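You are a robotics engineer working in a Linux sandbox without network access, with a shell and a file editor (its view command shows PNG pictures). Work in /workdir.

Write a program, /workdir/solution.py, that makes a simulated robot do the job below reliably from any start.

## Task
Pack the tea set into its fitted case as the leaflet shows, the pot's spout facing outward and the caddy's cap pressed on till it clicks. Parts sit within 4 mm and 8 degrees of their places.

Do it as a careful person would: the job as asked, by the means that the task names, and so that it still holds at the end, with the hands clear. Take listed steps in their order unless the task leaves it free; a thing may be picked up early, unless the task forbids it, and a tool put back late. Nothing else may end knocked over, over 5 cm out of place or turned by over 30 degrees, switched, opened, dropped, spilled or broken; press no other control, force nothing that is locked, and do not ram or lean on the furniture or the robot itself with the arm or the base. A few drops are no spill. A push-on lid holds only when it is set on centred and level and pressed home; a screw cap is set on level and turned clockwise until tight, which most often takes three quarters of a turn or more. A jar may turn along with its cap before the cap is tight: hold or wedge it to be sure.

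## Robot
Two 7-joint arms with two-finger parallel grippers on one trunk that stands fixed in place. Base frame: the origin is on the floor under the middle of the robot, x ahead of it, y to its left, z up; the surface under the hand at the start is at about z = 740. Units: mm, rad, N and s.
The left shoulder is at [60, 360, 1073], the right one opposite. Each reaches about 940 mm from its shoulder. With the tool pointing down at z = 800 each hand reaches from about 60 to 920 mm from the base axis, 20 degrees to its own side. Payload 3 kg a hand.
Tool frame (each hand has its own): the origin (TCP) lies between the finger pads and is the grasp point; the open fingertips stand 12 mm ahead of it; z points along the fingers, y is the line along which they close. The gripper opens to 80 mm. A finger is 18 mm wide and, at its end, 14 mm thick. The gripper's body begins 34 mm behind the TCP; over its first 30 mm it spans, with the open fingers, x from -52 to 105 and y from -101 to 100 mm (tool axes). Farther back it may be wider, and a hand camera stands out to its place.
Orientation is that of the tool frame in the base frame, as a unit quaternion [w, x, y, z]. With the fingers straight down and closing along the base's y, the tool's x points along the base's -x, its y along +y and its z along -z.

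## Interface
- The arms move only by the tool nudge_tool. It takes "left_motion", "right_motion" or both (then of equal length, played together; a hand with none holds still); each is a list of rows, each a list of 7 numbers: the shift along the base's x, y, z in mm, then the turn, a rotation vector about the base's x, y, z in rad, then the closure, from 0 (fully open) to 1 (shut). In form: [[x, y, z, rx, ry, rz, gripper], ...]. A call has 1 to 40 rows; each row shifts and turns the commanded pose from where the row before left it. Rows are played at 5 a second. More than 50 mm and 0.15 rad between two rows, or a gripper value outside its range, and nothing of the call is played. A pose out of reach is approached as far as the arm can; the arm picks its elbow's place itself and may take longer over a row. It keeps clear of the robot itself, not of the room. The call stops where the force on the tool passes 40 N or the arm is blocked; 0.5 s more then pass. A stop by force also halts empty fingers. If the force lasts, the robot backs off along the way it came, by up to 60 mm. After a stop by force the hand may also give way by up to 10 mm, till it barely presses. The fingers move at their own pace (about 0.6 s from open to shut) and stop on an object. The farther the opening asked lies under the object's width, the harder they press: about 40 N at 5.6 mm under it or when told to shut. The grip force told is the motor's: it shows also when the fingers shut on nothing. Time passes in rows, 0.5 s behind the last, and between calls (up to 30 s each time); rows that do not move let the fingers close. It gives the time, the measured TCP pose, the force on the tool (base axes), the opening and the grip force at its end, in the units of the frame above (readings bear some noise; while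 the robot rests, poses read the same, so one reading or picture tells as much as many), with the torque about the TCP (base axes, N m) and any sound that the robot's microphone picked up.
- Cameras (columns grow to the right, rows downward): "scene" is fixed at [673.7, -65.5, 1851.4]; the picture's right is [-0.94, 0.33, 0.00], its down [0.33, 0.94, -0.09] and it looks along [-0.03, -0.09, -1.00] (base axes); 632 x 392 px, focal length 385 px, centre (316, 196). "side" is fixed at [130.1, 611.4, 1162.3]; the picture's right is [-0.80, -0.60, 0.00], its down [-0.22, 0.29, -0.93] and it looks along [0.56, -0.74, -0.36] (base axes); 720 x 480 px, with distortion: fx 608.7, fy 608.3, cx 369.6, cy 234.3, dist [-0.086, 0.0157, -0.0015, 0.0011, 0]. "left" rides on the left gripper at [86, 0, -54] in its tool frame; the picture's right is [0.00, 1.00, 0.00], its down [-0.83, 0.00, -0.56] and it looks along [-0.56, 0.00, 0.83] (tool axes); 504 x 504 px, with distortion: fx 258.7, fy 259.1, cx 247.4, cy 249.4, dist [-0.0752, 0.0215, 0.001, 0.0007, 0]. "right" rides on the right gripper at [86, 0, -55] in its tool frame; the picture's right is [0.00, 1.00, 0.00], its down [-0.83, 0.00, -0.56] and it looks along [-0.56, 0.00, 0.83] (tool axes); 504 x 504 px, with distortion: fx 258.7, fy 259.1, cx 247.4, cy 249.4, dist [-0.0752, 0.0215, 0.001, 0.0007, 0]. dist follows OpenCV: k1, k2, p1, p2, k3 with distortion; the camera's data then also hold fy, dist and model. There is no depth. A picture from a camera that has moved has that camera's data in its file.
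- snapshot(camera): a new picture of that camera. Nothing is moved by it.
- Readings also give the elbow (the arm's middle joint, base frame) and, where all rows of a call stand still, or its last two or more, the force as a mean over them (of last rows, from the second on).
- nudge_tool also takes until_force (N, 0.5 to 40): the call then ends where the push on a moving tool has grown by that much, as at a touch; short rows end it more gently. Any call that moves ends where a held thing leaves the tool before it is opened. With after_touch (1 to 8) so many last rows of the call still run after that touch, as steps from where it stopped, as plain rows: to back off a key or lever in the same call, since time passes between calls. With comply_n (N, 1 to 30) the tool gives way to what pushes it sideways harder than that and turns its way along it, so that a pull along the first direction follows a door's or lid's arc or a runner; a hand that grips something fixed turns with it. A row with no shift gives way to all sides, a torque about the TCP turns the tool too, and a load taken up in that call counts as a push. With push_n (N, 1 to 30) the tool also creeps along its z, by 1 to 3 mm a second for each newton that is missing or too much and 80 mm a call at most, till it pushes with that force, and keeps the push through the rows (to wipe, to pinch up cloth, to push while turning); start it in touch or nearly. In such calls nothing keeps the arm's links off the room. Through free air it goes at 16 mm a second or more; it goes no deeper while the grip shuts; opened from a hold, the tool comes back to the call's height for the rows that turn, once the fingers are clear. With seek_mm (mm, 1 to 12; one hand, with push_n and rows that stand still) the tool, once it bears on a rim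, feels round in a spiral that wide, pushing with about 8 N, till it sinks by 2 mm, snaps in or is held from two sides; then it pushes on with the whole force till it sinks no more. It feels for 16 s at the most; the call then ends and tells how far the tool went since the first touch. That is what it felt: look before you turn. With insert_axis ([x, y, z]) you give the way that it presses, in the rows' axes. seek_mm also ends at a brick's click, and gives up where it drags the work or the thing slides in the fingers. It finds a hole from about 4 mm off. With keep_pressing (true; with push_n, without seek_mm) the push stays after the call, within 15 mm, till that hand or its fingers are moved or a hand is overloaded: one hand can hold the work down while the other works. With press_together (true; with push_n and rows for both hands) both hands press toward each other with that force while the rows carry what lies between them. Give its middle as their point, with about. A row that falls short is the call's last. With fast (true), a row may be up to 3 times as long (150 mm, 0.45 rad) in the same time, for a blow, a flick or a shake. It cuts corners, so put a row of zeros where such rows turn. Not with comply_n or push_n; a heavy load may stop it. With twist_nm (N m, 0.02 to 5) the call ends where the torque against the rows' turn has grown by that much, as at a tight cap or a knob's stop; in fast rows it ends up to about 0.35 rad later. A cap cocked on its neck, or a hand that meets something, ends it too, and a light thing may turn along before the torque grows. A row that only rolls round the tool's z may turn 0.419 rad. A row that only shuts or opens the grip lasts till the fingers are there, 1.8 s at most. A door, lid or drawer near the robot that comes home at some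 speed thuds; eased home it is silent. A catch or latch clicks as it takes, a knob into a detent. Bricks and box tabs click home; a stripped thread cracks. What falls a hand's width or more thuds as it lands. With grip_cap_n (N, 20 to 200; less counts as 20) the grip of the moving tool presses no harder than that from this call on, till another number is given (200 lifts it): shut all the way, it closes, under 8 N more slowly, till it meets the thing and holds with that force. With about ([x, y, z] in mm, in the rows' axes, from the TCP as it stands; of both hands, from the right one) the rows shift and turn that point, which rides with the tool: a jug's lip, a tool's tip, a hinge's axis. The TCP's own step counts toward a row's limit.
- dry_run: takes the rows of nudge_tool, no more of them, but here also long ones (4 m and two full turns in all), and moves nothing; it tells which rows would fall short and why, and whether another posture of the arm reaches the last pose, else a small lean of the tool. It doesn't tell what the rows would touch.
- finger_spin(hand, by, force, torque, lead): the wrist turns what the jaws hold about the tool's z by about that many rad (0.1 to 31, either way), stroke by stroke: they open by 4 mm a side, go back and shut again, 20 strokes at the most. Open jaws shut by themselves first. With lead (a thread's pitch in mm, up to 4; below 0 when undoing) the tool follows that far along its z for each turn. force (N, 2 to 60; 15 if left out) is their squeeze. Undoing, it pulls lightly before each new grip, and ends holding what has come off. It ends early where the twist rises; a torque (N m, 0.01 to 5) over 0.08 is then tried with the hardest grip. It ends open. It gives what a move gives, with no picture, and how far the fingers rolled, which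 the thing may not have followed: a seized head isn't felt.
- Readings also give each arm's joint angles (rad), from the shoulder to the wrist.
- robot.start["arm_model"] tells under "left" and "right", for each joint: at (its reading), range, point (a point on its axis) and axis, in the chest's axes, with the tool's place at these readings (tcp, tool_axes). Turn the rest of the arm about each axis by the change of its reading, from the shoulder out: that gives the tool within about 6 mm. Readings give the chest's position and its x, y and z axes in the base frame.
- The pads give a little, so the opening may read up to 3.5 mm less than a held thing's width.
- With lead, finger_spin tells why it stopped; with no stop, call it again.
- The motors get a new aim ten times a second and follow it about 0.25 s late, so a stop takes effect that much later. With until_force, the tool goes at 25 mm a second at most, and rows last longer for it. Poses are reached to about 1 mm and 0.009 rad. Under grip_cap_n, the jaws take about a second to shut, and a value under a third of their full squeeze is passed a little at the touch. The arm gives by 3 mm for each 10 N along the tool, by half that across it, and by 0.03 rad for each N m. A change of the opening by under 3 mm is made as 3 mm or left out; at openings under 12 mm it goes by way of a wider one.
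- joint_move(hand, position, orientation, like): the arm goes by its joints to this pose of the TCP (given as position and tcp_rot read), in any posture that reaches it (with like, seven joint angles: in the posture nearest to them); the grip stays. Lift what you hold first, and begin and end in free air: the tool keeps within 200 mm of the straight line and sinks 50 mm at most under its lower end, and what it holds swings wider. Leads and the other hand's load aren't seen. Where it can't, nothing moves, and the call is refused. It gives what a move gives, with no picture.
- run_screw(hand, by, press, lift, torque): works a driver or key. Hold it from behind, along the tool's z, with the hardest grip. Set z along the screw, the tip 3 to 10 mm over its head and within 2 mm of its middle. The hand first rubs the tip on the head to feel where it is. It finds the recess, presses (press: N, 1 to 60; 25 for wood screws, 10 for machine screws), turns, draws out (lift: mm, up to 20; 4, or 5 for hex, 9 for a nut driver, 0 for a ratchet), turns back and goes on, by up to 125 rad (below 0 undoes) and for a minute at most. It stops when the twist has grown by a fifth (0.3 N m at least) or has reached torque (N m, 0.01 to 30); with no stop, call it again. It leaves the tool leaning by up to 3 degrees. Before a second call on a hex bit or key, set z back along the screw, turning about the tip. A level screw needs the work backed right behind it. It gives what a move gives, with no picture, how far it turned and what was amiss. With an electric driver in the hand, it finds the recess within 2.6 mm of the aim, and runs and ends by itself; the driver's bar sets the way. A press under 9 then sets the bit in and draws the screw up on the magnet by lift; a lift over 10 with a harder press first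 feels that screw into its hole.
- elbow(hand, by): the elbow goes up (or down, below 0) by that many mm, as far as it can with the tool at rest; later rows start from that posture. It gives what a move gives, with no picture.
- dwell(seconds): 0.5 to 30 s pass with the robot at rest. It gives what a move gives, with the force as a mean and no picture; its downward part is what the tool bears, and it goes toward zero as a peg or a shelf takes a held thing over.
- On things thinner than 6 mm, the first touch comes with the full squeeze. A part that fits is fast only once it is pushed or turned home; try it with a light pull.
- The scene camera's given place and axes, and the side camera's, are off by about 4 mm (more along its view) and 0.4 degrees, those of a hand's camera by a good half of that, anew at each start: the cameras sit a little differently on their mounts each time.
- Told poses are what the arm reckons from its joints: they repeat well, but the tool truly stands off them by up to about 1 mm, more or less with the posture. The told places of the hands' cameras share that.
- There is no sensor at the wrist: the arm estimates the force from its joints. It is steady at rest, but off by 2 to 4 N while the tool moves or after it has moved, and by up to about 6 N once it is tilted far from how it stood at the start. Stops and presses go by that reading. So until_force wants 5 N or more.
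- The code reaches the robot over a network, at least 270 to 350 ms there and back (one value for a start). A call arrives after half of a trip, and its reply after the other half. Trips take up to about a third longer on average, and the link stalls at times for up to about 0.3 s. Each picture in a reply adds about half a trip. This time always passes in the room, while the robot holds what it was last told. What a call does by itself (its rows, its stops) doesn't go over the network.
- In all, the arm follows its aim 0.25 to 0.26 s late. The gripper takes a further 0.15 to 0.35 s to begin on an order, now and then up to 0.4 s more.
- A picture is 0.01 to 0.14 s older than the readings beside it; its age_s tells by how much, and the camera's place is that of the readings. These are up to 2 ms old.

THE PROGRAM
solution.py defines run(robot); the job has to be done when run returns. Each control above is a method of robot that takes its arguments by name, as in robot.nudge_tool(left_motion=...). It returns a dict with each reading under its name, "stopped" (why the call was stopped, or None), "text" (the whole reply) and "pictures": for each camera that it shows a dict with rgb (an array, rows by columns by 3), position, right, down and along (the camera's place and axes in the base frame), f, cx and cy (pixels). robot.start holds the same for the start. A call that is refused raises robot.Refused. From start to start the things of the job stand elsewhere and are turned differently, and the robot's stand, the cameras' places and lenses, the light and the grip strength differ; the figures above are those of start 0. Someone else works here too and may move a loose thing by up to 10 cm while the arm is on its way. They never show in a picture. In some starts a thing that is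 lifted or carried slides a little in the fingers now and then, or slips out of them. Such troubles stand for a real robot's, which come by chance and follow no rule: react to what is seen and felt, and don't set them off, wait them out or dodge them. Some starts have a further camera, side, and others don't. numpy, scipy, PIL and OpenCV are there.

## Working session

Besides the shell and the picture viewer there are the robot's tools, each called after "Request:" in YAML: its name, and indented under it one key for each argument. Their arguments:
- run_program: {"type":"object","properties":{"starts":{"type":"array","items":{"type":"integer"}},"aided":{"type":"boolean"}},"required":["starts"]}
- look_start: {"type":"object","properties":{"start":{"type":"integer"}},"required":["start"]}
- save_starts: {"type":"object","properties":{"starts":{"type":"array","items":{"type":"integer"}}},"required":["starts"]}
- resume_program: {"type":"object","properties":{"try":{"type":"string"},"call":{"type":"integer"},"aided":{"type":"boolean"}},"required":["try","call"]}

Start 0 reads:
time_s: 0.0
left_position: [480.7, 65.3, 1025.7]
left_tcp_rot: [0.0, 0.0, 1.0, 0.0]
left_wrist_force: [0.0, 0.0, 0.0]
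left_torque: [0.0, 0.0, 0.0]
left_finger_gap: 79.9
left_gripper_force: 0.0
left_joint angles: [0.513, -0.049, 0.098, 2.251, 0.005, 0.939, 0.607]
left_elbow: [114.0, 319.9, 1392.8]
right_position: [439.7, -284.3, 1077.1]
right_tcp_rot: [0.0, 0.0, 1.0, 0.0]
right_wrist_force: [0.0, 0.0, 0.0]
right_torque: [0.0, 0.0, 0.0]
right_finger_gap: 79.9
right_gripper_force: 0.0
right_joint angles: [0.112, -0.501, 0.079, 2.555, 0.042, 1.087, 0.161]
right_elbow: [-20.0, -361.9, 1389.9]
chest position: [-0.0, -0.1, 1073.0]
chest axes: [[1.0, 0.0, 0.0], [0.0, 1.0, 0.0], [0.0, 0.0, 1.0]]
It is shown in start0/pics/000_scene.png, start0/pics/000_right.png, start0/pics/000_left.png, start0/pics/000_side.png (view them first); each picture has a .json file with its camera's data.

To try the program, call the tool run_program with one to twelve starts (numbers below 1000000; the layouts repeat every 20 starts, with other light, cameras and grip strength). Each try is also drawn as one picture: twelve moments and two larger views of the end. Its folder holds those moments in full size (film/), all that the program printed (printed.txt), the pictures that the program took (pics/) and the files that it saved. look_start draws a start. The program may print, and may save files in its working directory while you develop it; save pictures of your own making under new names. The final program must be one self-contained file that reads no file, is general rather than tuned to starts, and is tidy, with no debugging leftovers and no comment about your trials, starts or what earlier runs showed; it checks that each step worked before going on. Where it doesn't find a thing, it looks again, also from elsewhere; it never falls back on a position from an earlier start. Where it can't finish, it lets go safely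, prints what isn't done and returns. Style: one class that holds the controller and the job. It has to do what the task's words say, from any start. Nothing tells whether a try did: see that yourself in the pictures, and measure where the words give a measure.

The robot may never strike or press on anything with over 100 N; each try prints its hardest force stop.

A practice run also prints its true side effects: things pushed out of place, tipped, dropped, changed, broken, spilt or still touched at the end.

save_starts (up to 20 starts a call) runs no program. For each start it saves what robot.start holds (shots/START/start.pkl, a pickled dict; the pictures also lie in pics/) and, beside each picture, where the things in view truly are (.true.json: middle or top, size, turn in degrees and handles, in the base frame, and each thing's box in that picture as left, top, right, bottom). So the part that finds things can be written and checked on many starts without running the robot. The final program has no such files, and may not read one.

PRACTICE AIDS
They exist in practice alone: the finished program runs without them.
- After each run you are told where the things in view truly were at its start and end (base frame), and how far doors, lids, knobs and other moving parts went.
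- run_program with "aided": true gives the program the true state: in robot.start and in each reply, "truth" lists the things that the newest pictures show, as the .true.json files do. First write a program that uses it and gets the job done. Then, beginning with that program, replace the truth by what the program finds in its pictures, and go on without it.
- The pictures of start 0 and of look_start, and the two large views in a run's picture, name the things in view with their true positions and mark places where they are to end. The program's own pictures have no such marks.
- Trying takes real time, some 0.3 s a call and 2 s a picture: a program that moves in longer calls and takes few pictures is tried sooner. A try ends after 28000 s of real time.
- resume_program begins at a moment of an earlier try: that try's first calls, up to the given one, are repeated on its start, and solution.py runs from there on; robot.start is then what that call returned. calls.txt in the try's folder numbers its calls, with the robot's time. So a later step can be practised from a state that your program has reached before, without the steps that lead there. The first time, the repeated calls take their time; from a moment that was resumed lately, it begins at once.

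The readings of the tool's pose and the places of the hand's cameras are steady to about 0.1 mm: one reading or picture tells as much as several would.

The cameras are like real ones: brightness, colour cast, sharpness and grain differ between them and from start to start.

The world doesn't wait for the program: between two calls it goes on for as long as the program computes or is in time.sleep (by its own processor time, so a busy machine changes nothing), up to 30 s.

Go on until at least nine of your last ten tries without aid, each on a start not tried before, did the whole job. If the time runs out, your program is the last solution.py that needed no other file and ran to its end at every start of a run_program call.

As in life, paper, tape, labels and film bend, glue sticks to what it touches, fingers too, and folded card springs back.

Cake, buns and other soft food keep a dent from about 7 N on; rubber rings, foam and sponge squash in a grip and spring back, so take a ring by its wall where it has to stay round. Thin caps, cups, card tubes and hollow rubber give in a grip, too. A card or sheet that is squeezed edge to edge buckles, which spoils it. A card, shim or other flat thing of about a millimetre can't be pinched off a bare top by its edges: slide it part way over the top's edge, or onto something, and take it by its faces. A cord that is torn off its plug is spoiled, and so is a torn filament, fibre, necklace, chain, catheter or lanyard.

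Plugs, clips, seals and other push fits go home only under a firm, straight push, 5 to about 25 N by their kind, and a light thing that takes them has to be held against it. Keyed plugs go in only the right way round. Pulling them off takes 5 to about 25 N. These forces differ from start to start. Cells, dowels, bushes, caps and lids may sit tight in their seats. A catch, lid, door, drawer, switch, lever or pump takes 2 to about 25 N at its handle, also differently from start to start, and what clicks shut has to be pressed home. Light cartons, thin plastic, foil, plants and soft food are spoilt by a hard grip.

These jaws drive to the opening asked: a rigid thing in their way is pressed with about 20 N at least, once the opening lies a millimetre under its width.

```bash
cd /workdir; ls -laR . | head -50; for f in start0/pics/*.json; do echo $f; cat $f; echo; done; nproc; python3 -V; pip list 2>/dev/null
```

```text
.:
total 16
drwxr-xr-x  4 agent agent 4096 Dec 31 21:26 .
drwxr-xr-x 22 root  root  4096 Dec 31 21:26 ..
drwxr-xr-x  2 agent agent 4096 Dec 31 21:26 pics
drwxr-xr-x  3 agent agent 4096 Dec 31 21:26 start0

./pics:
total 8
drwxr-xr-x 2 agent agent 4096 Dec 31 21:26 .
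drwxr-xr-x 4 agent agent 4096 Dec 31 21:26 ..

./start0:
total 12
drwxr-xr-x 3 agent agent 4096 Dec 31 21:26 .
drwxr-xr-x 4 agent agent 4096 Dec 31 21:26 ..
drwxr-xr-x 2 agent agent 4096 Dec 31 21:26 pics

./start0/pics:
total 1584
drwxr-xr-x 2 agent agent   4096 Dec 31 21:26 .
drwxr-xr-x 3 agent agent   4096 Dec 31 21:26 ..
-rw-r--r-- 1 agent agent    268 Jan  1  1970 000_left.json
-rw-r--r-- 1 agent agent 350930 Jan  1  1970 000_left.png
-rw-r--r-- 1 agent agent    272 Jan  1  1970 000_right.json
-rw-r--r-- 1 agent agent 348160 Jan  1  1970 000_right.png
-rw-r--r-- 1 agent agent    195 Jan  1  1970 000_scene.json
-rw-r--r-- 1 agent agent 387482 Jan  1  1970 000_scene.png
-rw-r--r-- 1 agent agent    275 Jan  1  1970 000_side.json
-rw-r--r-- 1 agent agent 504691 Jan  1  1970 000_side.png
start0/pics/000_left.json
{"position": [395.7, 65.7, 1081.9], "right": [0.0011, 1.0, -0.0], "down": [0.8267, -0.0009, 0.5628], "along": [0.5628, -0.0006, -0.8267], "f": 258.7, "cx": 247.4, "cy": 249.4, "fy": 259.1, "dist": [-0.0752, 0.0215, 0.001, 0.0007, 0], "model": "radial", "age_s": 0.071}
start0/pics/000_right.json
{"position": [354.0, -284.3, 1132.3], "right": [0.001, 1.0, -0.0002], "down": [0.8269, -0.0007, 0.5622], "along": [0.5622, -0.0008, -0.8269], "f": 258.7, "cx": 247.4, "cy": 249.4, "fy": 259.1, "dist": [-0.0752, 0.0215, 0.001, 0.0007, 0], "model": "radial", "age_s": 0.092}
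start0/pics/000_scene.json
{"position": [673.7, -65.5, 1851.4], "right": [-0.9429, 0.3331, 0.0], "down": [0.3316, 0.9388, -0.0935], "along": [-0.0311, -0.0881, -0.9956], "f": 385.0, "cx": 316.0, "cy": 196.0, "age_s": 0.09}
start0/pics/000_side.json
{"position": [130.1, 611.4, 1162.3], "right": [-0.7988, -0.6017, 0.0], "down": [-0.2171, 0.2882, -0.9326], "along": [0.5611, -0.7449, -0.3608], "f": 608.7, "cx": 369.6, "cy": 234.3, "fy": 608.3, "dist": [-0.086, 0.0157, -0.0015, 0.0011, 0], "model": "radial", "age_s": 0.092}
2
Python 3.13.15
```

View /workdir/start0/pics/000_scene.png

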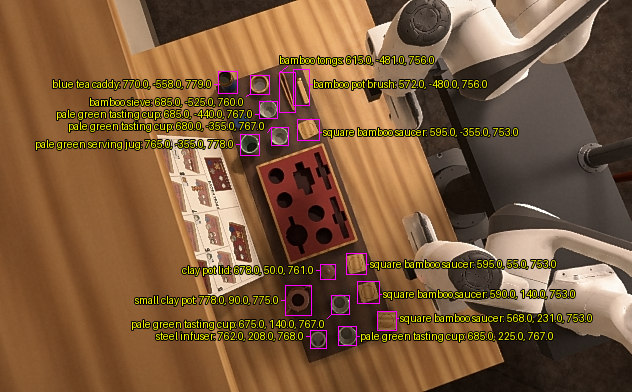

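View /workdir/start0/pics/000_right.png

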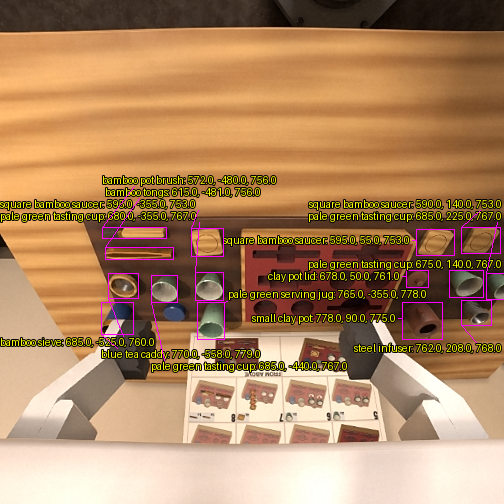

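View /workdir/start0/pics/000_left.png

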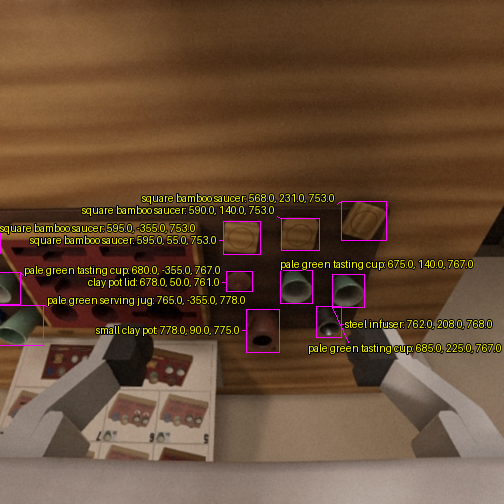

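View /workdir/start0/pics/000_side.png

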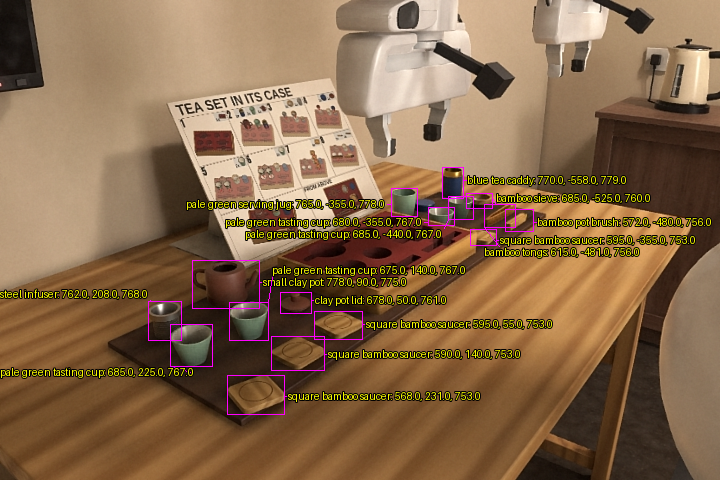

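Request:
save_starts:
  starts: [0,1,2,3,4,5,6,7,8,9,10,11,12,13,14,15,16,17,18,19]

```text
shots/0: start.pkl, pics/000_scene.true.json, pics/000_right.true.json, pics/000_left.true.json, pics/000_side.true.json
shots/1: start.pkl, pics/000_scene.true.json, pics/000_right.true.json, pics/000_left.true.json, pics/000_side.true.json
shots/2: start.pkl, pics/000_scene.true.json, pics/000_right.true.json, pics/000_left.true.json, pics/000_side.true.json
shots/3: start.pkl, pics/000_scene.true.json, pics/000_right.true.json, pics/000_left.true.json, pics/000_side.true.json
shots/4: start.pkl, pics/000_scene.true.json, pics/000_right.true.json, pics/000_left.true.json, pics/000_side.true.json
shots/5: start.pkl, pics/000_scene.true.json, pics/000_right.true.json, pics/000_left.true.json, pics/000_side.true.json
shots/6: start.pkl, pics/000_scene.true.json, pics/000_right.true.json, pics/000_left.true.json, pics/000_side.true.json
shots/7: start.pkl, pics/000_scene.true.json, pics/000_right.true.json, pics/000_left.true.json, pics/000_side.true.json
shots/8: start.pkl, pics/000_scene.true.json, pics/000_right.true.json, pics/000_left.true.json, pics/000_side.true.json
shots/9: start.pkl, pics/000_scene.true.json, pics/000_right.true.json, pics/000_left.true.json, pics/000_side.true.json
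shots/10: start.pkl, pics/000_scene.true.json, pics/000_right.true.json, pics/000_left.true.json, pics/000_side.true.json
shots/11: start.pkl, pics/000_scene.true.json, pics/000_right.true.json, pics/000_left.true.json, pics/000_side.true.json
shots/12: start.pkl, pics/000_scene.true.json, pics/000_right.true.json, pics/000_left.true.json, pics/000_side.true.json
shots/13: start.pkl, pics/000_scene.true.json, pics/000_right.true.json, pics/000_left.true.json, pics/000_side.true.json
shots/14: start.pkl, pics/000_scene.true.json, pics/000_right.true.json, pics/000_left.true.json, pics/000_side.true.json
shots/15: start.pkl, pics/000_scene.true.json, pics/000_right.true.json, pics/000_left.true.json, pics/000_side.true.json
shots/16: start.pkl, pics/000_scene.true.json, pics/000_right.true.json, pics/000_left.true.json, pics/000_side.true.json
shots/17: start.pkl, pics/000_scene.true.json, pics/000_right.true.json, pics/000_left.true.json, pics/000_side.true.json
shots/18: start.pkl, pics/000_scene.true.json, pics/000_right.true.json, pics/000_left.true.json, pics/000_side.true.json
shots/19: start.pkl, pics/000_scene.true.json, pics/000_right.true.json, pics/000_left.true.json, pics/000_side.true.json
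```

```bash
cd /workdir; ls -R shots/0; cat shots/0/pics/000_scene.true.json; echo; python3 -c "
import pickle
s=pickle.load(open('shots/0/start.pkl','rb'))
for k,v in s.items():
    if k=='pictures':
        for c,p in v.items(): print(c,{a:(b if a!='rgb' else b.shape) for a,b in p.items()})
    else: print(k,repr(v))
import numpy, scipy, cv2, PIL
print(numpy.__version__, scipy.__version__, cv2.__version__, PIL.__version__)
"; python3 -c "import matplotlib" ; python3 -c "import sklearn"; python3 -c "import torch"; python3 -c "import numba"; free -g; which gcc g++
```

```text
shots/0:
pics
start.pkl

shots/0/pics:
000_left.json
000_left.png
000_left.true.json
000_right.json
000_right.png
000_right.true.json
000_scene.json
000_scene.png
000_scene.true.json
000_side.json
000_side.png
000_side.true.json
{"time_s": 0.0, "things": [{"name": "small clay pot", "centre": [778.0, 90.0, 775.0], "size": [106.0, 59.0, 52.0], "yaw": 31.0, "tilt": 0, "foot_top_z": [749.0, 801.0], "box": [285, 285, 311, 315]}, {"name": "steel infuser", "centre": [762.0, 208.0, 768.0], "size": [41.0, 41.0, 38.0], "yaw": -157.0, "tilt": 0, "foot_top_z": [749.0, 787.0], "box": [310, 330, 326, 348]}, {"name": "clay pot lid", "centre": [678.0, 50.0, 761.0], "size": [42.0, 42.0, 24.0], "yaw": -90.0, "tilt": 0, "foot_top_z": [749.0, 773.0], "box": [320, 264, 335, 279]}, {"name": "pale green serving jug", "centre": [765.0, -355.0, 778.0], "size": [50.0, 50.0, 58.0], "yaw": -90.0, "tilt": 0, "foot_top_z": [749.0, 807.0], "box": [240, 134, 259, 155]}, {"name": "bamboo sieve", "centre": [685.0, -525.0, 760.0], "size": [54.0, 54.0, 22.0], "yaw": -90.0, "tilt": 0, "foot_top_z": [749.0, 771.0], "box": [250, 75, 269, 94]}, {"name": "blue tea caddy", "centre": [770.0, -558.0, 779.0], "size": [44.0, 44.0, 60.0], "yaw":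 150.0, "tilt": 0, "foot_top_z": [749.0, 809.0], "box": [218, 71, 237, 93]}, {"name": "pale green tasting cup", "centre": [675.0, 140.0, 767.0], "size": [50.0, 50.0, 36.0], "yaw": -90.0, "tilt": 0, "foot_top_z": [749.0, 785.0], "box": [331, 295, 349, 314]}, {"name": "pale green tasting cup", "centre": [685.0, 225.0, 767.0], "size": [50.0, 50.0, 36.0], "yaw": -90.0, "tilt": 0, "foot_top_z": [749.0, 785.0], "box": [338, 326, 356, 345]}, {"name": "pale green tasting cup", "centre": [680.0, -355.0, 767.0], "size": [50.0, 50.0, 36.0], "yaw": -90.0, "tilt": 0, "foot_top_z": [749.0, 785.0], "box": [271, 127, 288, 145]}, {"name": "pale green tasting cup", "centre": [685.0, -440.0, 767.0], "size": [50.0, 50.0, 36.0], "yaw": -90.0, "tilt": 0, "foot_top_z": [749.0, 785.0], "box": [259, 101, 277, 118]}, {"name": "square bamboo saucer", "centre": [595.0, 55.0, 753.0], "size": [50.0, 50.0, 8.0], "yaw": -96.0, "tilt": 0, "foot_top_z": [749.0, 757.0], "box": [346, 253, 366, 274]}, {"name": "square bamboo saucer", "centre": [590.0, 140.0, 753.0], "size": [50.0, 50.0, 8.0], "yaw": -92.0, "tilt": 0, "foot_top_z": [749.0, 757.0], "box": [357, 281, 379, 303]}, {"name": "square bamboo saucer", "centre": [568.0, 231.0, 753.0], "size": [50.0, 50.0, 8.0], "yaw": -17.0, "tilt": 0, "foot_top_z": [749.0, 757.0], "box": [377, 311, 396, 330]}, {"name": "square bamboo saucer", "centre": [595.0, -355.0, 753.0], "size": [50.0, 50.0, 8.0], "yaw": -84.0, "tilt": 0, "foot_top_z": [749.0, 757.0], "box": [297, 119, 319, 140]}, {"name": "bamboo tongs", "centre": [615.0, -481.0, 756.0], "size": [120.0, 16.0, 15.0], "yaw": -90.0, "tilt": 0, "foot_top_z": [749.0, 764.0], "box": [279, 72, 295, 112]}, {"name": "bamboo pot brush", "centre": [572.0, -480.0, 756.0], "size": [110.0, 14.0, 15.0], "yaw": -90.0, "tilt":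 0, "foot_top_z": [749.0, 764.0], "box": [293, 69, 309, 105]}]}
stopped None
text 'time_s: 0.0\nleft_position: [480.7, 65.3, 1025.7]\nleft_tcp_rot: [0.0, 0.0, 1.0, 0.0]\nleft_wrist_force: [0.0, 0.0, 0.0]\nleft_torque: [0.0, 0.0, 0.0]\nleft_finger_gap: 79.9\nleft_gripper_force: 0.0\nleft_joint angles: [0.513, -0.049, 0.098, 2.251, 0.005, 0.939, 0.607]\nleft_elbow: [114.0, 319.9, 1392.8]\nright_position: [439.7, -284.3, 1077.1]\nright_tcp_rot: [0.0, 0.0, 1.0, 0.0]\nright_wrist_force: [0.0, 0.0, 0.0]\nright_torque: [0.0, 0.0, 0.0]\nright_finger_gap: 79.9\nright_gripper_force: 0.0\nright_joint angles: [0.112, -0.501, 0.079, 2.555, 0.042, 1.087, 0.161]\nright_elbow: [-20.0, -361.9, 1389.9]\nchest position: [-0.0, -0.1, 1073.0]\nchest axes: [[1.0, 0.0, 0.0], [0.0, 1.0, 0.0], [0.0, 0.0, 1.0]]'
time_s 0.0
left_position [480.7, 65.3, 1025.7]
left_tcp_rot [0.0, 0.0, 1.0, 0.0]
left_wrist_force [0.0, 0.0, 0.0]
left_torque [0.0, 0.0, 0.0]
left_finger_gap 79.9
left_gripper_force 0.0
left_joint angles [0.513, -0.049, 0.098, 2.251, 0.005, 0.939, 0.607]
left_elbow [114.0, 319.9, 1392.8]
right_position [439.7, -284.3, 1077.1]
right_tcp_rot [0.0, 0.0, 1.0, 0.0]
right_wrist_force [0.0, 0.0, 0.0]
right_torque [0.0, 0.0, 0.0]
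right_finger_gap 79.9
right_gripper_force 0.0
right_joint angles [0.112, -0.501, 0.079, 2.555, 0.042, 1.087, 0.161]
right_elbow [-20.0, -361.9, 1389.9]
chest position [-0.0, -0.1, 1073.0]
chest axes [[1.0, 0.0, 0.0], [0.0, 1.0, 0.0], [0.0, 0.0, 1.0]]
scene {'position': array([ 673.7,  -65.5, 1851.4]), 'right': array([-0.9429,  0.3331,  0.    ]), 'down': array([ 0.3316,  0.9388, -0.0935]), 'along': array([-0.0311, -0.0881, -0.9956]), 'f': 385.0, 'cx': 316.0, 'cy': 196.0, 'age_s': 0.09, 'rgb': (392, 632, 3)}
right {'position': array([ 354. , -284.3, 1132.3]), 'right': array([ 1.e-03,  1.e+00, -2.e-04]), 'down': array([ 8.269e-01, -7.000e-04,  5.622e-01]), 'along': array([ 5.622e-01, -8.000e-04, -8.269e-01]), 'f': 258.7, 'cx': 247.4, 'cy': 249.4, 'fy': 259.1, 'dist': array([-0.0752,  0.0215,  0.001 ,  0.0007,  0.    ]), 'model': 'radial', 'age_s': 0.092, 'rgb': (504, 504, 3)}
left {'position': array([ 395.7,   65.7, 1081.9]), 'right': array([ 0.0011,  1.    , -0.    ]), 'down': array([ 0.8267, -0.0009,  0.5628]), 'along': array([ 5.628e-01, -6.000e-04, -8.267e-01]), 'f': 258.7, 'cx': 247.4, 'cy': 249.4, 'fy': 259.1, 'dist': array([-0.0752,  0.0215,  0.001 ,  0.0007,  0.    ]), 'model': 'radial', 'age_s': 0.071, 'rgb': (504, 504, 3)}
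side {'position': array([ 130.1,  611.4, 1162.3]), 'right': array([-0.7988, -0.6017,  0.    ]), 'down': array([-0.2171,  0.2882, -0.9326]), 'along': array([ 0.5611, -0.7449, -0.3608]), 'f': 608.7, 'cx': 369.6, 'cy': 234.3, 'fy': 608.3, 'dist': array([-0.086 ,  0.0157, -0.0015,  0.0011,  0.    ]), 'model': 'radial', 'age_s': 0.092, 'rgb': (480, 720, 3)}
arm_model {'left': {'at': [0.51243, -0.04922, 0.09774, 2.25113, 0.00593, 0.93916, 0.6065], 'range': [[-2.86234, 2.86234], [-1.72788, 1.72788], [-2.86234, 2.86234], [0.10472, 3.03687], [-2.86234, 2.86234], [-0.57596, 3.12414], [-3.64774, 2.07694]], 'point': [[60.0, 360.0, 0.0], [60.0, 360.0, 0.0], [46.4, 367.6, 315.6], [114.0, 320.4, 319.7], [408.4, 115.5, 159.6], [408.4, 115.5, 159.6], [480.7, 65.4, 52.7]], 'axis': [[0.0, 0.0, -1.0], [0.4903, 0.8716, 0.0], [0.0429, -0.0241, -0.9988], [0.5729, 0.8196, 0.0048], [-0.6633, 0.4602, 0.5902], [0.57, 0.8217, 0.0], [-0.0003, 0.0002, 1.0]], 'slides': [False, False, False, False, False, False, False], 'tcp': [480.8, 65.3, -47.3], 'tool_axes': [[-1.0, -0.0001, -0.0003], [-0.0001, 1.0, -0.0002], [0.0003, -0.0002, -1.0]]}, 'right': {'at': [0.11188, -0.50126, 0.07819, 2.55481, 0.04206, 1.08751, 0.16057], 'range': [[-2.86234, 2.86234], [-1.72788, 1.72788], [-2.86234, 2.86234], [0.10472, 3.03687], [-2.86234, 2.86234], [-0.57596, 3.12414], [-3.64774, 2.07694]], 'point': [[60.0, -360.0, 0.0], [60.0, -360.0, 0.0], [-90.9, -377.0, 277.1], [-20.0, -362.5, 316.6], [352.9, -298.5, 211.1], [352.9, -298.5, 211.1], [439.7, -284.4, 104.1]], 'axis': [[0.0, 0.0, 1.0], [-0.1117, 0.9937, 0.0], [-0.4776, -0.0537, 0.8769], [-0.1794, 0.9831, -0.0376], [0.8739, 0.1418, -0.4649], [-0.1603, 0.9871, -0.0003], [-0.0002, -0.0003, -1.0]], 'slides': [False, False, False, False, False, False, False], 'tcp': [439.7,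 -284.4, 4.1], 'tool_axes': [[-1.0, -0.0003, 0.0002], [-0.0003, 1.0, -0.0003], [-0.0002, -0.0003, -1.0]]}}
2.3.5 1.16.1 4.12.0 12.3.0
               total        used        free      shared  buff/cache   available
Mem:               3           0           3           0           0           3
Swap:              0           0           0Traceback (most recent call last):
  File "<string>", line 1, in <module>
    import matplotlib
ModuleNotFoundError: No module named 'matplotlib'
Traceback (most recent call last):
  File "<string>", line 1, in <module>
    import sklearn
ModuleNotFoundError: No module named 'sklearn'
Traceback (most recent call last):
  File "<string>", line 1, in <module>
    import torch
ModuleNotFoundError: No module named 'torch'
Traceback (most recent call last):
  File "<string>", line 1, in <module>
    import numba
ModuleNotFoundError: No module named 'numba'
which: no gcc in (/usr/local/sbin:/usr/local/bin:/usr/sbin:/usr/bin:/sbin:/bin)
which: no g++ in (/usr/local/sbin:/usr/local/bin:/usr/sbin:/usr/bin:/sbin:/bin)
```

```bash
cd /workdir; mkdir -p dev view; cat > dev/m.py <<'E'
import pickle, json, numpy as np, cv2
for cam in ['scene','side','left','right']:
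    for part in range(2):
        ims=[]
        for i in range(part*10,part*10+10):
            s=pickle.load(open(f'shots/{i}/start.pkl','rb'))
            p=s['pictures'][cam]
            im=p['rgb'][:,:,::-1].copy()
            cv2.putText(im,str(i),(5,25),0,1,(0,255,255),2)
            ims.append(cv2.resize(im,(504,int(504*im.shape[0]/im.shape[1]))) if cam in('left','right') else cv2.resize(im,(632,392)))
        ims+= [ims[0]*0]*2
        cv2.imwrite(f'view/{cam}{part}.jpg',np.vstack([np.hstack(ims[r*3:r*3+3]) for r in range(4)]))
for i in range(20):
    s=pickle.load(open(f'shots/{i}/start.pkl','rb'))
    print(i,s['left_position'],s['right_position'],s['chest position'],list(s['pictures']),s['pictures']['scene']['position'],s['pictures']['scene']['f'],s['pictures']['left']['f'],s['pictures']['scene']['rgb'].shape)
    T={}
    for c in s['pictures']:
        for t in json.load(open(f'shots/{i}/pics/000_{c}.true.json'))['things']:
            T[(t['name'],tuple(t['centre']))]=t
    print('   '+'; '.join(f"{t['name'].split()[-1]} {[int(x) for x in t['centre']]} {int(t['yaw'])}" for t in T.values()))
    if i<20: print('   ',{ (t['name'],tuple(int(x) for x in t['size'])) for t in T.values()}-globals().get('seen',set()))
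    seen=globals().get('seen',set())|{ (t['name'],tuple(int(x) for x in t['size'])) for t in T.values()}
E
python3 dev/m.py
```

```text
0 [480.7, 65.3, 1025.7] [439.7, -284.3, 1077.1] [-0.0, -0.1, 1073.0] ['scene', 'right', 'left', 'side'] [ 673.7  -65.5 1851.4] 385.0 258.7 (392, 632, 3)
   pot [778, 90, 775] 31; infuser [762, 208, 768] -157; lid [678, 50, 761] -90; jug [765, -355, 778] -90; sieve [685, -525, 760] -90; caddy [770, -558, 779] 150; cup [675, 140, 767] -90; cup [685, 225, 767] -90; cup [680, -355, 767] -90; cup [685, -440, 767] -90; saucer [595, 55, 753] -96; saucer [590, 140, 753] -92; saucer [568, 231, 753] -17; saucer [595, -355, 753] -84; tongs [615, -481, 756] -90; brush [572, -480, 756] -90
    {('bamboo pot brush', (110, 14, 15)), ('square bamboo saucer', (50, 50, 8)), ('pale green tasting cup', (50, 50, 36)), ('steel infuser', (41, 41, 38)), ('bamboo sieve', (54, 54, 22)), ('clay pot lid', (42, 42, 24)), ('pale green serving jug', (50, 50, 58)), ('blue tea caddy', (44, 44, 60)), ('small clay pot', (106, 59, 52)), ('bamboo tongs', (120, 16, 15))}
1 [588.1, 273.7, 1079.7] [566.2, -214.1, 1074.0] [0.2, 0.1, 1073.1] ['scene', 'right', 'left', 'side'] [ 187.4  369.7 2152.8] 520.0 258.7 (392, 632, 3)
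   pot [660, 295, 775] -82; infuser [692, 448, 768] -95; lid [578, 250, 761] -90; jug [665, -155, 778] -90; sieve [580, -364, 760] 3; caddy [662, -349, 779] 147; cup [575, 340, 767] -90; cup [610, 421, 767] -176; cup [580, -155, 767] -90; cup [585, -240, 767] -90; saucer [495, 255, 753] -96; saucer [490, 340, 753] -92; saucer [497, 449, 753] -166; saucer [495, -155, 753] -84; tongs [367, -333, 747] -107; brush [472, -280, 756] -90
    set()
2 [528.3, 239.8, 1036.9] [578.1, -257.1, 1060.0] [0.2, -0.1, 1073.1] ['scene', 'right', 'left', 'side'] [ 663.1  230.2 1842.6] 389.6 258.7 (392, 632, 3)
   pot [660, 245, 775] -82; infuser [709, 369, 768] -139; lid [578, 200, 761] -90; jug [683, -223, 778] 92; sieve [585, -375, 760] -90; caddy [671, -412, 779] -108; cup [575, 290, 767] -90; cup [583, 393, 767] 119; cup [580, -205, 767] -90; cup [585, -290, 767] -90; saucer [495, 205, 753] -96; saucer [490, 290, 753] -92; saucer [378, 400, 744] 3; saucer [495, -205, 753] -84; tongs [371, -355, 747] -79; brush [472, -330, 756] -90
    set()
3 [642.3, 240.8, 1067.6] [617.9, -299.1, 1043.2] [0.0, 0.0, 1073.0] ['scene', 'right', 'left', 'side'] [ 114.3  -34.2 1863.4] 538.5 258.7 (392, 632, 3)
   pot [660, 195, 775] -82; infuser [670, 325, 768] -90; lid [578, 150, 761] -90; jug [665, -255, 778] -90; sieve [652, -446, 760] -92; caddy [468, -379, 779] -103; cup [575, 240, 767] -90; cup [612, 339, 767] 92; cup [580, -255, 767] -90; cup [585, -340, 767] -90; saucer [495, 155, 753] -96; saucer [490, 240, 753] -92; saucer [341, 346, 744] 78; saucer [495, -255, 753] -84; tongs [520, -527, 747] -15; brush [531, -380, 756] -93
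    set()
4 [678.1, 139.3, 1003.5] [584.0, -319.8, 1034.1] [0.1, -0.1, 1073.0] ['scene', 'right', 'left', 'side'] [ 156.9 -892.9 1432. ] 415.3 258.7 (392, 632, 3)
   pot [710, 145, 775] -82; infuser [739, 292, 768] 103; lid [628, 100, 761] -90; jug [715, -305, 778] -90; sieve [635, -475, 760] -90; caddy [716, -538, 775] -72; cup [625, 190, 767] -90; cup [635, 313, 767] 111; cup [630, -305, 767] -90; cup [580, -376, 767] 177; saucer [545, 105, 753] -96; saucer [349, 259, 744] 166; saucer [545, 275, 753] -88; saucer [545, -305, 753] -84; tongs [595, -602, 747] 142; brush [522, -430, 756] -90
    set()
5 [499.7, 176.7, 1017.7] [578.2, -169.9, 996.4] [0.1, -0.0, 1072.9] ['scene', 'right', 'left', 'side'] [ 667.7 -400.9 2154. ] 435.3 258.7 (392, 632, 3)
   pot [681, 255, 775] -158; infuser [677, 342, 768] -116; lid [578, 200, 761] -90; jug [665, -205, 778] -90; sieve [576, -432, 756] -51; caddy [727, -423, 775] 134; cup [575, 290, 767] -90; cup [584, 416, 767] 37; cup [580, -205, 767] -90; cup [585, -290, 767] -90; saucer [495, 205, 753] -96; saucer [336, 380, 744] 145; saucer [495, 375, 753] -88; saucer [495, -205, 753] -84; tongs [515, -331, 756] -90; brush [472, -330, 756] -90
    set()
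6 [570.0, 176.7, 1032.5] [594.2, -334.6, 1073.4] [-0.0, -0.1, 1072.9] ['scene', 'right', 'left', 'side'] [ 627.3 -525.3 2140.1] 449.0 258.7 (392, 632, 3)
   pot [680, 178, 775] -25; infuser [743, 282, 759] -123; lid [578, 100, 761] -90; jug [665, -305, 778] -90; sieve [606, -509, 760] -95; caddy [682, -510, 779] -161; cup [575, 190, 767] -90; cup [598, 355, 759] 169; cup [580, -305, 767] -90; cup [585, -390, 767] -90; saucer [495, 105, 753] -96; saucer [334, 291, 744] 57; saucer [501, 290, 753] -6; saucer [495, -305, 753] -84; tongs [515, -431, 756] -90; brush [472, -430, 756] -90
    set()
7 [670.3, 180.3, 1103.0] [473.0, -299.3, 1011.5] [0.1, -0.1, 1073.0] ['scene', 'right', 'left', 'side'] [ 557.8 -438.3 2175. ] 494.5 258.7 (392, 632, 3)
   pot [678, 174, 775] 81; infuser [682, 405, 759] 10; lid [578, 150, 761] -90; jug [665, -255, 778] -90; sieve [585, -425, 760] -90; caddy [670, -425, 779] -90; cup [575, 240, 767] -90; cup [585, 325, 767] -90; cup [580, -255, 767] -90; cup [585, -340, 767] -90; saucer [495, 155, 753] -96; saucer [490, 240, 753] -92; saucer [469, 348, 753] 137; saucer [495, -255, 753] -84; tongs [515, -381, 756] -90; brush [472, -380, 756] -90
    set()
8 [577.9, 267.2, 1038.3] [510.1, -162.7, 1023.1] [0.1, -0.2, 1072.8] ['scene', 'right', 'left', 'side'] [ 583.7 -311.8 1881.8] 329.3 258.7 (392, 632, 3)
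   pot [750, 253, 775] 69; infuser [734, 387, 768] 124; lid [628, 200, 761] -90; jug [715, -205, 778] -90; sieve [635, -375, 760] -90; caddy [740, -391, 779] -69; cup [625, 290, 767] -90; cup [635, 375, 767] -90; cup [630, -205, 767] -90; cup [635, -290, 767] -90; saucer [545, 205, 753] -96; saucer [540, 290, 753] -92; saucer [511, 391, 753] -104; saucer [545, -205, 753] -84; tongs [561, -451, 753] 94; brush [522, -330, 756] -90
    set()
9 [636.9, 140.8, 1016.9] [562.6, -328.5, 1044.0] [0.1, 0.1, 1073.0] ['scene', 'right', 'left', 'side'] [ 390.6 -431.8 1831.6] 358.4 258.7 (392, 632, 3)
   pot [769, 127, 775] 179; infuser [805, 219, 768] -18; lid [678, 50, 761] -90; jug [765, -355, 778] -90; sieve [706, -529, 760] -91; caddy [790, -587, 775] -30; cup [675, 140, 767] -90; cup [731, 226, 767] -173; cup [680, -355, 767] -90; cup [685, -440, 767] -90; saucer [595, 55, 753] -96; saucer [590, 140, 753] -92; saucer [573, 265, 753] -38; saucer [595, -355, 753] -84; tongs [490, -560, 747] 148; brush [572, -480, 756] -90
    set()
10 [577.5, 305.0, 1046.2] [585.6, -155.5, 1039.2] [-0.3, -0.0, 1072.8] ['scene', 'right', 'left', 'side'] [ 872.7  876.1 1899.2] 523.8 258.7 (392, 632, 3)
   pot [660, 295, 775] -82; infuser [746, 442, 759] 88; lid [578, 250, 761] -90; jug [665, -155, 778] -90; sieve [599, -358, 760] -166; caddy [670, -325, 779] -90; cup [575, 340, 767] -90; cup [576, 450, 767] 152; cup [580, -155, 767] -90; cup [603, -234, 767] -2; saucer [495, 255, 753] -96; saucer [490, 340, 753] -92; saucer [428, 434, 749] 71; saucer [495, -155, 753] -84; tongs [515, -281, 756] -90; brush [472, -280, 756] -90
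    set()
11 [600.8, 206.4, 1069.2] [601.0, -255.6, 1085.5] [-0.1, 0.1, 1072.9] ['scene', 'right', 'left', 'side'] [ 191.9   38.3 1769.5] 447.8 258.7 (392, 632, 3)
   pot [685, 184, 775] 75; infuser [699, 303, 768] 175; lid [578, 150, 761] -90; jug [679, -243, 778] -77; sieve [585, -425, 760] -90; caddy [670, -425, 779] -90; cup [575, 240, 767] -90; cup [613, 342, 767] -5; cup [580, -255, 767] -90; cup [585, -340, 767] -90; saucer [495, 155, 753] -96; saucer [490, 240, 753] -92; saucer [521, 324, 753] 127; saucer [495, -255, 753] -84; tongs [515, -381, 756] -90; brush [472, -380, 756] -90
    set()
12 [613.0, 220.0, 1079.5] [500.3, -308.6, 1104.0] [0.1, -0.2, 1073.2] ['scene', 'right', 'left', 'side'] [ 637.9 -257.5 2232.6] 451.1 258.7 (392, 632, 3)
   pot [728, 126, 775] 69; infuser [739, 230, 768] 50; lid [628, 100, 761] -90; jug [715, -305, 778] -90; sieve [660, -501, 760] 16; caddy [740, -450, 779] 176; cup [625, 190, 767] -90; cup [635, 275, 767] -90; cup [630, -305, 767] -90; cup [594, -408, 767] 157; saucer [545, 105, 753] -96; saucer [540, 190, 753] -92; saucer [506, 312, 753] 152; saucer [545, -305, 753] -84; tongs [401, -482, 747] 116; brush [522, -430, 756] -90
    set()
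13 [506.4, 147.9, 1063.2] [493.0, -242.4, 1042.4] [-0.1, 0.0, 1073.0] ['scene', 'right', 'left', 'side'] [ 670.4 -403.2 1812.3] 403.8 258.7 (392, 632, 3)
   pot [660, 145, 775] -82; infuser [744, 241, 759] 54; lid [578, 100, 761] -90; jug [678, -288, 778] -6; sieve [600, -495, 760] -161; caddy [709, -483, 779] 96; cup [575, 190, 767] -90; cup [604, 299, 767] -108; cup [580, -305, 767] -90; cup [585, -390, 767] -90; saucer [495, 105, 753] -96; saucer [490, 190, 753] -92; saucer [508, 299, 753] 57; saucer [495, -305, 753] -84; tongs [370, -471, 747] -131; brush [472, -430, 756] -90
    set()
14 [564.4, 176.1, 1042.0] [460.1, -290.1, 1071.3] [-0.1, -0.0, 1072.8] ['scene', 'right', 'left', 'side'] [ 517.5 -493.8 2164.9] 466.7 258.7 (392, 632, 3)
   pot [660, 145, 775] -82; infuser [655, 242, 768] 122; lid [578, 100, 761] -90; jug [665, -305, 778] -90; sieve [592, -511, 760] -9; caddy [670, -475, 779] -90; cup [575, 190, 767] -90; cup [546, 355, 759] 1; cup [580, -305, 767] -90; cup [585, -390, 767] -90; saucer [495, 105, 753] -96; saucer [490, 190, 753] -92; saucer [347, 266, 744] 1; saucer [495, -305, 753] -84; tongs [515, -431, 756] -90; brush [472, -430, 756] -90
    set()
15 [570.6, 199.9, 1017.6] [445.8, -263.3, 1009.4] [0.1, -0.0, 1073.0] ['scene', 'right', 'left', 'side'] [ 308.6 -295.3 1808.7] 412.9 258.7 (392, 632, 3)
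   pot [760, 195, 775] -82; infuser [755, 363, 768] 33; lid [678, 150, 761] -90; jug [765, -255, 778] -90; sieve [693, -467, 760] 6; caddy [779, -460, 779] -57; cup [675, 240, 767] -90; cup [749, 291, 767] -6; cup [680, -255, 767] -90; cup [627, -354, 767] 72; saucer [595, 155, 753] -96; saucer [590, 240, 753] -92; saucer [595, 325, 753] -88; saucer [595, -255, 753] -84; tongs [546, -468, 756] -3; brush [572, -380, 756] -90
    set()
16 [518.0, 290.1, 1053.8] [523.4, -168.4, 1080.2] [0.1, -0.2, 1073.2] ['scene', 'right', 'left', 'side'] [ 746.5  296.9 1794.8] 382.4 258.7 (392, 632, 3)
   pot [743, 283, 775] -42; infuser [720, 375, 768] -90; lid [628, 200, 761] -90; jug [715, -205, 778] -90; sieve [628, -388, 760] 135; caddy [715, -359, 779] 124; cup [625, 290, 767] -90; cup [646, 410, 767] -59; cup [630, -205, 767] -90; cup [635, -290, 767] -90; saucer [545, 205, 753] -96; saucer [540, 290, 753] -92; saucer [538, 409, 753] 121; saucer [545, -205, 753] -84; tongs [565, -331, 756] -90; brush [522, -330, 756] -90
    set()
17 [504.3, 204.6, 1106.3] [560.6, -171.3, 1058.9] [0.2, -0.0, 1073.1] ['scene', 'right', 'left', 'side'] [ 436.6 -332.  1827.8] 394.4 258.7 (392, 632, 3)
   pot [687, 235, 775] -7; infuser [677, 320, 768] 124; lid [578, 200, 761] -90; jug [680, -223, 778] 10; sieve [585, -375, 760] -90; caddy [695, -410, 779] 66; cup [575, 290, 767] -90; cup [595, 364, 767] 178; cup [580, -205, 767] -90; cup [571, -286, 767] -103; saucer [495, 205, 753] -96; saucer [490, 290, 753] -92; saucer [426, 391, 749] 22; saucer [495, -205, 753] -84; tongs [515, -331, 756] -90; brush [472, -330, 756] -90
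    set()
18 [551.6, 204.5, 1105.0] [644.7, -267.2, 1030.3] [0.2, 0.1, 1072.9] ['scene', 'right', 'left', 'side'] [ 668.2  344.7 1837.9] 352.8 258.7 (392, 632, 3)
   pot [764, 259, 775] -92; infuser [762, 405, 759] -178; lid [678, 150, 761] -90; jug [765, -255, 778] -90; sieve [677, -447, 760] 2; caddy [782, -395, 779] -87; cup [675, 240, 767] -90; cup [693, 341, 767] 175; cup [680, -255, 767] -90; cup [697, -335, 767] 72; saucer [595, 155, 753] -96; saucer [590, 240, 753] -92; saucer [429, 338, 744] 156; saucer [595, -255, 753] -84; tongs [615, -381, 756] -90; brush [572, -380, 756] -90
    set()
19 [480.2, 68.6, 1030.1] [435.3, -309.9, 1017.2] [-0.1, -0.1, 1073.0] ['scene', 'right', 'left', 'side'] [ 445.9  188.2 1839. ] 351.4 258.7 (392, 632, 3)
   pot [730, 173, 775] 173; infuser [701, 316, 768] -5; lid [628, 100, 761] -90; jug [724, -317, 778] -52; sieve [749, -486, 760] -97; caddy [509, -423, 779] -109; cup [625, 190, 767] -90; cup [615, 279, 767] 20; cup [630, -305, 767] -90; cup [635, -390, 767] -90; saucer [545, 105, 753] -96; saucer [540, 190, 753] -92; saucer [479, 270, 749] 21; saucer [545, -305, 753] -84; tongs [565, -431, 756] -90; brush [606, -531, 747] -1
    set()
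```

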